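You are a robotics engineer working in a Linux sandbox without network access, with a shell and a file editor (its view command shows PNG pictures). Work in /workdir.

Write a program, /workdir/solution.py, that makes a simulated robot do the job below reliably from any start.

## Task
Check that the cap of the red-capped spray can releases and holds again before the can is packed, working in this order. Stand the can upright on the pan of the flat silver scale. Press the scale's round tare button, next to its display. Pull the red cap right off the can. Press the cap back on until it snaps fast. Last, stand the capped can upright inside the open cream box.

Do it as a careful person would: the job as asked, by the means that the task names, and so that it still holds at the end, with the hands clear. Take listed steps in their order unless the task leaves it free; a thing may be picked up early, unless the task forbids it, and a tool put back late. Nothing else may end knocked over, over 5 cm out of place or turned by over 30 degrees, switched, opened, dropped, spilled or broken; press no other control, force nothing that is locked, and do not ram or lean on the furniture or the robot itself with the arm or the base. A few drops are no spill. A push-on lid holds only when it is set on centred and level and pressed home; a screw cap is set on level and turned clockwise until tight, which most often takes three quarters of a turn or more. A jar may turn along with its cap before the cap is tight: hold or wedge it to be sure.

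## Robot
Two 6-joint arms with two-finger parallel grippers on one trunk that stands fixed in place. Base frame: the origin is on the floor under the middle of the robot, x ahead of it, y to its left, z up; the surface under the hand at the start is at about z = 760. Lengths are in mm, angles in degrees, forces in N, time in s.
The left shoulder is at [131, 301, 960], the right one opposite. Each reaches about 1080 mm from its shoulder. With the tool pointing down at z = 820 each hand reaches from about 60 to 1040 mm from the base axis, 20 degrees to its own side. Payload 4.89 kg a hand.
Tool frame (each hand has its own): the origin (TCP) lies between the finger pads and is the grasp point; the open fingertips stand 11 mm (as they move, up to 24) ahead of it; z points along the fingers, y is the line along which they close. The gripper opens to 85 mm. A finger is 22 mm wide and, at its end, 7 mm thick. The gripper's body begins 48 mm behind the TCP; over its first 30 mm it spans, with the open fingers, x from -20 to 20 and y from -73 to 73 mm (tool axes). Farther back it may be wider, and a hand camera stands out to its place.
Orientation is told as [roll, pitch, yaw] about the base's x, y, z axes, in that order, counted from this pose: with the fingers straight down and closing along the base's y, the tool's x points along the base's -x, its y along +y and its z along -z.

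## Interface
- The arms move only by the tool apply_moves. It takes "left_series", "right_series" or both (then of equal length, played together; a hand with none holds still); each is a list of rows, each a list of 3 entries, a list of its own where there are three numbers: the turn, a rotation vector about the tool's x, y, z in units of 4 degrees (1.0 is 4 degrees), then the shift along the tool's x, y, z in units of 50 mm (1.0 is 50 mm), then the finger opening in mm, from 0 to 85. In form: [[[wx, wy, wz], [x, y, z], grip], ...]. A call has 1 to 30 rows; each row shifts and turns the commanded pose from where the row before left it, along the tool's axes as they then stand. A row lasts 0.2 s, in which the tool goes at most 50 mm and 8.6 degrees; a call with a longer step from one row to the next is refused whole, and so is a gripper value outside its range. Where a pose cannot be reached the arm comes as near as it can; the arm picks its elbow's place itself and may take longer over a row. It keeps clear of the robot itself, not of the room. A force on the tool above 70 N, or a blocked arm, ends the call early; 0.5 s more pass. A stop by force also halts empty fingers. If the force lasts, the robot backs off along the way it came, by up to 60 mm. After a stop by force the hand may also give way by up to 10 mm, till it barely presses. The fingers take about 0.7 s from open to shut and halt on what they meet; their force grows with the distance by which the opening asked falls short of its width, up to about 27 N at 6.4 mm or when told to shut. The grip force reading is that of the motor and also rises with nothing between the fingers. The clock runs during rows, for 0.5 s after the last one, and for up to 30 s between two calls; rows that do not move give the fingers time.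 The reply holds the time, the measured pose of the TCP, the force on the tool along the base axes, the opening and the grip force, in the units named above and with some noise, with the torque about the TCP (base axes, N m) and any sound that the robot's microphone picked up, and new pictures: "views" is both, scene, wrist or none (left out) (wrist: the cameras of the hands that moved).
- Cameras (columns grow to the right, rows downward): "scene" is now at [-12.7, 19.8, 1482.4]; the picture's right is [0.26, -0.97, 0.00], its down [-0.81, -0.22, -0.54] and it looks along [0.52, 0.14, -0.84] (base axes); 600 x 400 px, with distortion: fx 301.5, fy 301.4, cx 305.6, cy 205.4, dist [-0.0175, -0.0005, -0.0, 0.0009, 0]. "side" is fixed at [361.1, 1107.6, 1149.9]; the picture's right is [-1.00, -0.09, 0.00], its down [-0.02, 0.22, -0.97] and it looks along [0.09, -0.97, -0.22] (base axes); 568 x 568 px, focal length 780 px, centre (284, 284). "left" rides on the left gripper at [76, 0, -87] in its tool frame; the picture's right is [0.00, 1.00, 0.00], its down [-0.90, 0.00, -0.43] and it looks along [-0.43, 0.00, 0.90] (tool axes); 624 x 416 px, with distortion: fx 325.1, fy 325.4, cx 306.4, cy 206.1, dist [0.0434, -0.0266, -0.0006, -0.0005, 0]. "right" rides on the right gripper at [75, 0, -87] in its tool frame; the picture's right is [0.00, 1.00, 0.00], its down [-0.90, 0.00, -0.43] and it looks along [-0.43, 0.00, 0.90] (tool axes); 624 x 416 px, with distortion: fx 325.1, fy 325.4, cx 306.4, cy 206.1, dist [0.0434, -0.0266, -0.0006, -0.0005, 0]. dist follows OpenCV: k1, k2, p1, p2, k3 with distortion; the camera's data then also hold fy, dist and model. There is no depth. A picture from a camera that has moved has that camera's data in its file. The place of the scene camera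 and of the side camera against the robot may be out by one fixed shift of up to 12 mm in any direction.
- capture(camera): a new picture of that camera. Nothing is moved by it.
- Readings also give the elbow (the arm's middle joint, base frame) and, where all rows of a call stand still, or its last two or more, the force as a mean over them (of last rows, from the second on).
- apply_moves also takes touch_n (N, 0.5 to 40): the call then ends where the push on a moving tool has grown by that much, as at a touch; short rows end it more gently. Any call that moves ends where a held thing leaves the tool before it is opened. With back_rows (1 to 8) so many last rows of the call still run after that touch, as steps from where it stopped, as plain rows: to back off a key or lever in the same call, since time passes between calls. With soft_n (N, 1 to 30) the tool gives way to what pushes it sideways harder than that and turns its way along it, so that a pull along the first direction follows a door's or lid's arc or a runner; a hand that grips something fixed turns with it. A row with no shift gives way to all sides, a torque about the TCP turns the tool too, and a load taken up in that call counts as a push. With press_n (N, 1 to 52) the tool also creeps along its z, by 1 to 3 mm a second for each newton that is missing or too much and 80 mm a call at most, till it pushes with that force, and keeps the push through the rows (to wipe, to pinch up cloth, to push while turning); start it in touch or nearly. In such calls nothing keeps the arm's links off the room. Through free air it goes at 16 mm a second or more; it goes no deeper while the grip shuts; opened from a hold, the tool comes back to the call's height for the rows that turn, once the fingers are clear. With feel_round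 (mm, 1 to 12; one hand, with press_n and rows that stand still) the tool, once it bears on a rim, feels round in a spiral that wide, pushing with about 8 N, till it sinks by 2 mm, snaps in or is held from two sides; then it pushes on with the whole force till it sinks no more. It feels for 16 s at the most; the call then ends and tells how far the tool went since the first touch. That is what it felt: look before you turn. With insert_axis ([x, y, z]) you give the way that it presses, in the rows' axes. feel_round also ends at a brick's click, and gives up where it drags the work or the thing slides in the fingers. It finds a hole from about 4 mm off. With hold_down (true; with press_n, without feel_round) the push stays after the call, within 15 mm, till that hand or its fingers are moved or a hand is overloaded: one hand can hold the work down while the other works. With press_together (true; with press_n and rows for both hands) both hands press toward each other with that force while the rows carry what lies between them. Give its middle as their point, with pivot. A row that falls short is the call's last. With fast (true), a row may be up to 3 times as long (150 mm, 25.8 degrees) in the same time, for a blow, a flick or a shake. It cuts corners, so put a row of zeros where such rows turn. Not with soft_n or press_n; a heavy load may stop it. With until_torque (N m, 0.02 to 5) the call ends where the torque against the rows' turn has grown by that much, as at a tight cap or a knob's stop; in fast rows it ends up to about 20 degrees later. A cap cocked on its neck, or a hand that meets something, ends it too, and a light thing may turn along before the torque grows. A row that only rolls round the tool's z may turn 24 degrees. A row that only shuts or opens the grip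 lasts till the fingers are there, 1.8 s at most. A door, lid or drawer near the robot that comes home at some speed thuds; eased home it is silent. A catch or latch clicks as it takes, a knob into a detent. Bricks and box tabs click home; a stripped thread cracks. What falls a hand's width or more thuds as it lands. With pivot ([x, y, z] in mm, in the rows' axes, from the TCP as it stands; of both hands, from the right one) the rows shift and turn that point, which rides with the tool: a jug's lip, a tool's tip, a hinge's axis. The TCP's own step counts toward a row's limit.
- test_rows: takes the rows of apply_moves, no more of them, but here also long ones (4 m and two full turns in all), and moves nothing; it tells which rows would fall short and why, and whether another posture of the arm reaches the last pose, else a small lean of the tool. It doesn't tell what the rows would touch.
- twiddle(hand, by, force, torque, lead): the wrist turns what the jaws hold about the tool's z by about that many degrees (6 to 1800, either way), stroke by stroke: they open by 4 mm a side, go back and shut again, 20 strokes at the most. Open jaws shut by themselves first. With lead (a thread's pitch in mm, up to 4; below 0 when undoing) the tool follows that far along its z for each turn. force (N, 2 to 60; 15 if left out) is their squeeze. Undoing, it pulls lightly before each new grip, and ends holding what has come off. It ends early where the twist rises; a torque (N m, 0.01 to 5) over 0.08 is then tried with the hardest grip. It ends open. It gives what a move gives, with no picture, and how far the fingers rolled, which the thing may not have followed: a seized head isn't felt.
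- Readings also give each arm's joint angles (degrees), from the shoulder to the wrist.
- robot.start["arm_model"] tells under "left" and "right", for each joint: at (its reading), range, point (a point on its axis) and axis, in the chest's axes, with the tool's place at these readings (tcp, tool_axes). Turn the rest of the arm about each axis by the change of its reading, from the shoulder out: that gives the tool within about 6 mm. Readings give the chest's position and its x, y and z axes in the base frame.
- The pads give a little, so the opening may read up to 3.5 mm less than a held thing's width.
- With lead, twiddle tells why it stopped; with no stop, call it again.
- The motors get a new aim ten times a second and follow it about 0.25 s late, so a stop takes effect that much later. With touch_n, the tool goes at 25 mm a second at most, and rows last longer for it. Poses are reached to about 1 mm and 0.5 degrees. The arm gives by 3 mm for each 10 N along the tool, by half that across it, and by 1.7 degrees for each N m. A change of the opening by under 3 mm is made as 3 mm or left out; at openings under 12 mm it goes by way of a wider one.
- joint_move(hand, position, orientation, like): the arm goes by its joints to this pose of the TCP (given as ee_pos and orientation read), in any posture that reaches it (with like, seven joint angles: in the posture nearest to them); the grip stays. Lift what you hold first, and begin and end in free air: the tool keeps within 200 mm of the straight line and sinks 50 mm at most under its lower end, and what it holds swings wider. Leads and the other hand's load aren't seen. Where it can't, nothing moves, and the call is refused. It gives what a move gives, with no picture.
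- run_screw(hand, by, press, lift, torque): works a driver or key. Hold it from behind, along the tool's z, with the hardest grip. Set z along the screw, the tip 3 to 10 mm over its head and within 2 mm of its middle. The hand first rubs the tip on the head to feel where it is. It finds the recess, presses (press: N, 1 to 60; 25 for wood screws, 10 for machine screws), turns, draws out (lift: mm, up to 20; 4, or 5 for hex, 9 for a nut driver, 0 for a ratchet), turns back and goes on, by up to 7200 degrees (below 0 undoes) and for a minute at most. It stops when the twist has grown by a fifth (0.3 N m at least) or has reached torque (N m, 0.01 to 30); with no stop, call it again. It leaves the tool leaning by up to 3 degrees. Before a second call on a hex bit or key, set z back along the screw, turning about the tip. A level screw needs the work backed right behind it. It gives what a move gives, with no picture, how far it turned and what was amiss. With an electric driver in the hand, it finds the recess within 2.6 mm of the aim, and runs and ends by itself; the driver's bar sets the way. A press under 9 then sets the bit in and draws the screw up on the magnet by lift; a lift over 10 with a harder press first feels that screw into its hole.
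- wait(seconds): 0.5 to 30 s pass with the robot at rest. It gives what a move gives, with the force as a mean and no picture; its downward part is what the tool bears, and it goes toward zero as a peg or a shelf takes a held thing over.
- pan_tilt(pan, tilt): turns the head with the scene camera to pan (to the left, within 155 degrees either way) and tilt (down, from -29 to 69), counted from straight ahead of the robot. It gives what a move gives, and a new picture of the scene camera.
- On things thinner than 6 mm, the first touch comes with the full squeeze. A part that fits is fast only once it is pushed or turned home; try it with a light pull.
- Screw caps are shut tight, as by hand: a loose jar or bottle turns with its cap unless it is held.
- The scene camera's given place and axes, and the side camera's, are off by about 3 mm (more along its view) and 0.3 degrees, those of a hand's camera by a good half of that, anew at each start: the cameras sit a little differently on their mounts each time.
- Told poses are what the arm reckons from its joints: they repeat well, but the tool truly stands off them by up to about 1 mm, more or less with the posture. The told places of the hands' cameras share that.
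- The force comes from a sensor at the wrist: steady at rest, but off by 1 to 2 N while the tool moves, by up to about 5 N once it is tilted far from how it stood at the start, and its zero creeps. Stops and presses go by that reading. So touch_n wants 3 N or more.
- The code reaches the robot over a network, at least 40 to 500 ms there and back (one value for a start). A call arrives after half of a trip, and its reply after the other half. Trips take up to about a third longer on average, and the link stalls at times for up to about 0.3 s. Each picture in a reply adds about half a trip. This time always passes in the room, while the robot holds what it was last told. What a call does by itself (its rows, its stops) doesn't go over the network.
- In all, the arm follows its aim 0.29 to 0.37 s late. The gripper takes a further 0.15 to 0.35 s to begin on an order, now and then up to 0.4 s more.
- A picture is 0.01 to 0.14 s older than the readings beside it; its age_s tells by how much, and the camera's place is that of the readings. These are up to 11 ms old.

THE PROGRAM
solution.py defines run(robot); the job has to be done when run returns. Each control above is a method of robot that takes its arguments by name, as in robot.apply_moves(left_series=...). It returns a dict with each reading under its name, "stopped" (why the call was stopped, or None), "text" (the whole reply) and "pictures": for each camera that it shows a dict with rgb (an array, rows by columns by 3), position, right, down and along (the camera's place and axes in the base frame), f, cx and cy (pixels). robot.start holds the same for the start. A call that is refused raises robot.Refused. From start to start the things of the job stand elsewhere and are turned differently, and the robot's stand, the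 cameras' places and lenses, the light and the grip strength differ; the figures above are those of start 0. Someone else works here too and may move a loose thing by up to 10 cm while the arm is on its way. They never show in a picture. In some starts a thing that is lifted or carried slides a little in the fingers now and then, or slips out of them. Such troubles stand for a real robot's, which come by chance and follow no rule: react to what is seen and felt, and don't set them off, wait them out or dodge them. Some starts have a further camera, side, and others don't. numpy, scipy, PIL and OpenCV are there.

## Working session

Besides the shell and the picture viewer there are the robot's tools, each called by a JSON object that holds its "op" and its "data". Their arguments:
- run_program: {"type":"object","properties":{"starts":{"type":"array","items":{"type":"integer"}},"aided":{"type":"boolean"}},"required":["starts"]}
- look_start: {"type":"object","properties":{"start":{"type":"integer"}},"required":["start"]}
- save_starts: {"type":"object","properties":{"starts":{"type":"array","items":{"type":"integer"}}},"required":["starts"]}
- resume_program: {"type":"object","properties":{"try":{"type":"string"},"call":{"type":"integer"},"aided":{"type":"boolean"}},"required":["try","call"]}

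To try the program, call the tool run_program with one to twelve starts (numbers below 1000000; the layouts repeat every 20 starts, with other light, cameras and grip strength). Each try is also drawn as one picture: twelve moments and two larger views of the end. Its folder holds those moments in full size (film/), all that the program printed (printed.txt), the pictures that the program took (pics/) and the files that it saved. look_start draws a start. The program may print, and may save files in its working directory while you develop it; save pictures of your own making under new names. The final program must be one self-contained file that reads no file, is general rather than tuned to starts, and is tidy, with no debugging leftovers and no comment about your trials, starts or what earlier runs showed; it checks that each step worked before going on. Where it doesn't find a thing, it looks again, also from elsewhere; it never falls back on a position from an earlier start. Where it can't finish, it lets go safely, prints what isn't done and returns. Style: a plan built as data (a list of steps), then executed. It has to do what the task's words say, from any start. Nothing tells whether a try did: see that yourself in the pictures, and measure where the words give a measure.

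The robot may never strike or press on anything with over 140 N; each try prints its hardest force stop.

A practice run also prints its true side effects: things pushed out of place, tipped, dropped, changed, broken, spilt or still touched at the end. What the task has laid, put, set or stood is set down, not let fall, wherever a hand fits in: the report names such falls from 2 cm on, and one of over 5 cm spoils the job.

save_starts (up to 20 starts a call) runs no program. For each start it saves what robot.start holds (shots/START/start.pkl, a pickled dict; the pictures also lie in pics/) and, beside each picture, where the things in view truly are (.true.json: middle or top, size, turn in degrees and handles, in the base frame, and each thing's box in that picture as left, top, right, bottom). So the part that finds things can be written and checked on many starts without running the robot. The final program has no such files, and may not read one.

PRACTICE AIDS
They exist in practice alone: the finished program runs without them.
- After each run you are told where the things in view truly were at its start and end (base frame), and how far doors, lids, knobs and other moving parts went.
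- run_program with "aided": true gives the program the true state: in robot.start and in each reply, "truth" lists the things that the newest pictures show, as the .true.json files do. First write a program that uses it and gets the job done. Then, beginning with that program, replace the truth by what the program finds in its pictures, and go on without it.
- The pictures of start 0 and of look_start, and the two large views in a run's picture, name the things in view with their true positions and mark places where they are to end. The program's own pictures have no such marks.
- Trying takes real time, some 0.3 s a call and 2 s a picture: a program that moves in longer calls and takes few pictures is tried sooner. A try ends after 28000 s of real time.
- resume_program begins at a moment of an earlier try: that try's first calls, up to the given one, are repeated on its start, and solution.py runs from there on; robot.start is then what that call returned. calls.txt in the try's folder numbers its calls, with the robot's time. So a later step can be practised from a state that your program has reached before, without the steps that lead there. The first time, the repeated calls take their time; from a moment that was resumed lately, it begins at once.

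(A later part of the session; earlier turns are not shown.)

View /workdir/v/tare_036.png

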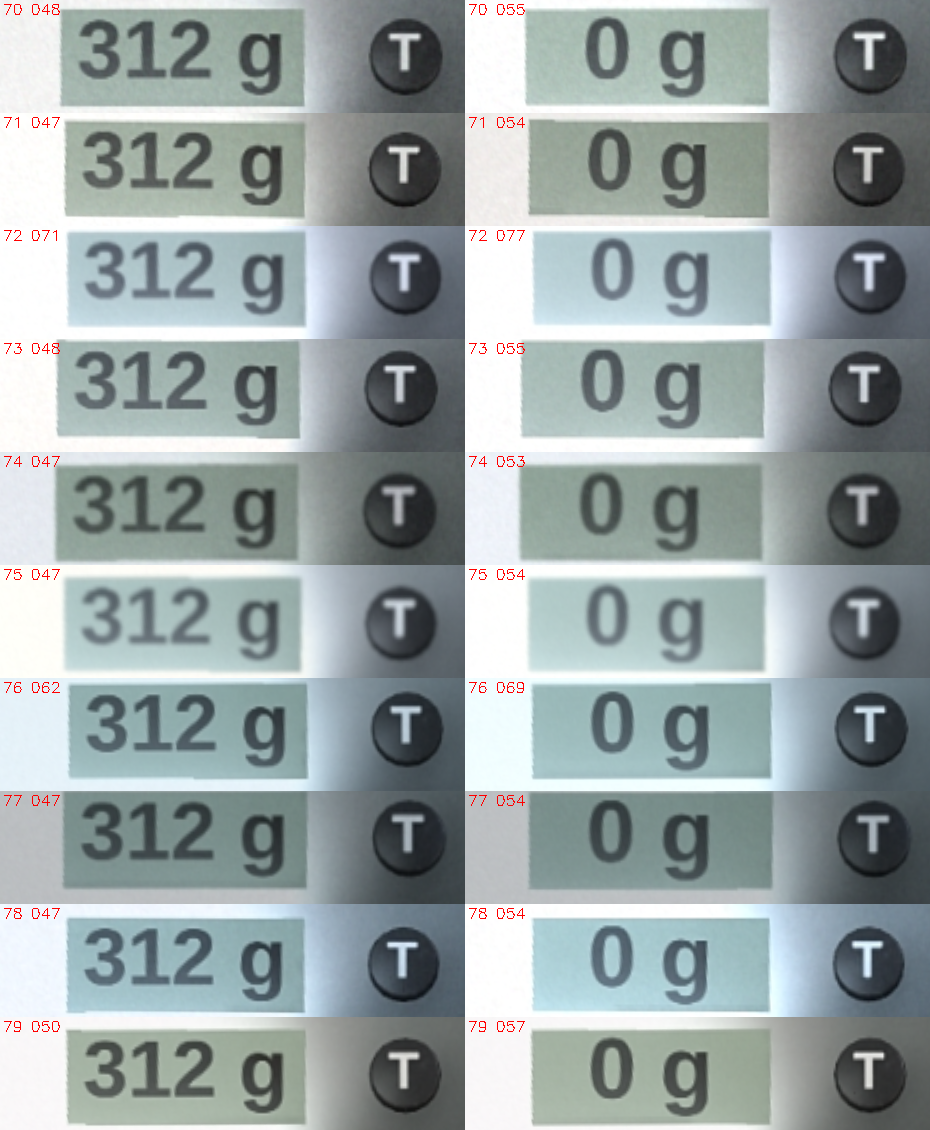

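View /workdir/v/end_036.png

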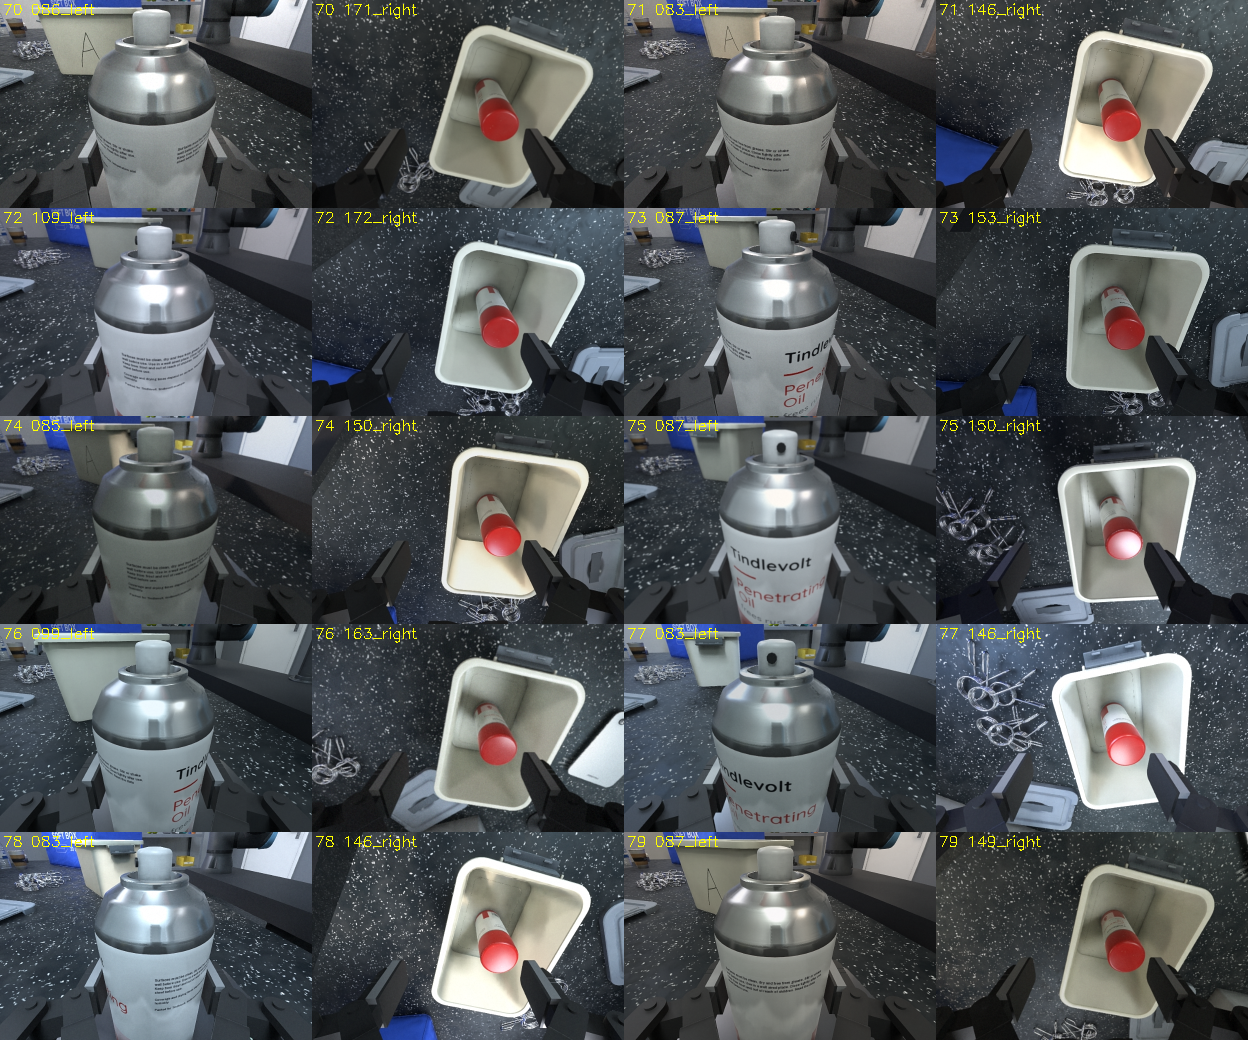

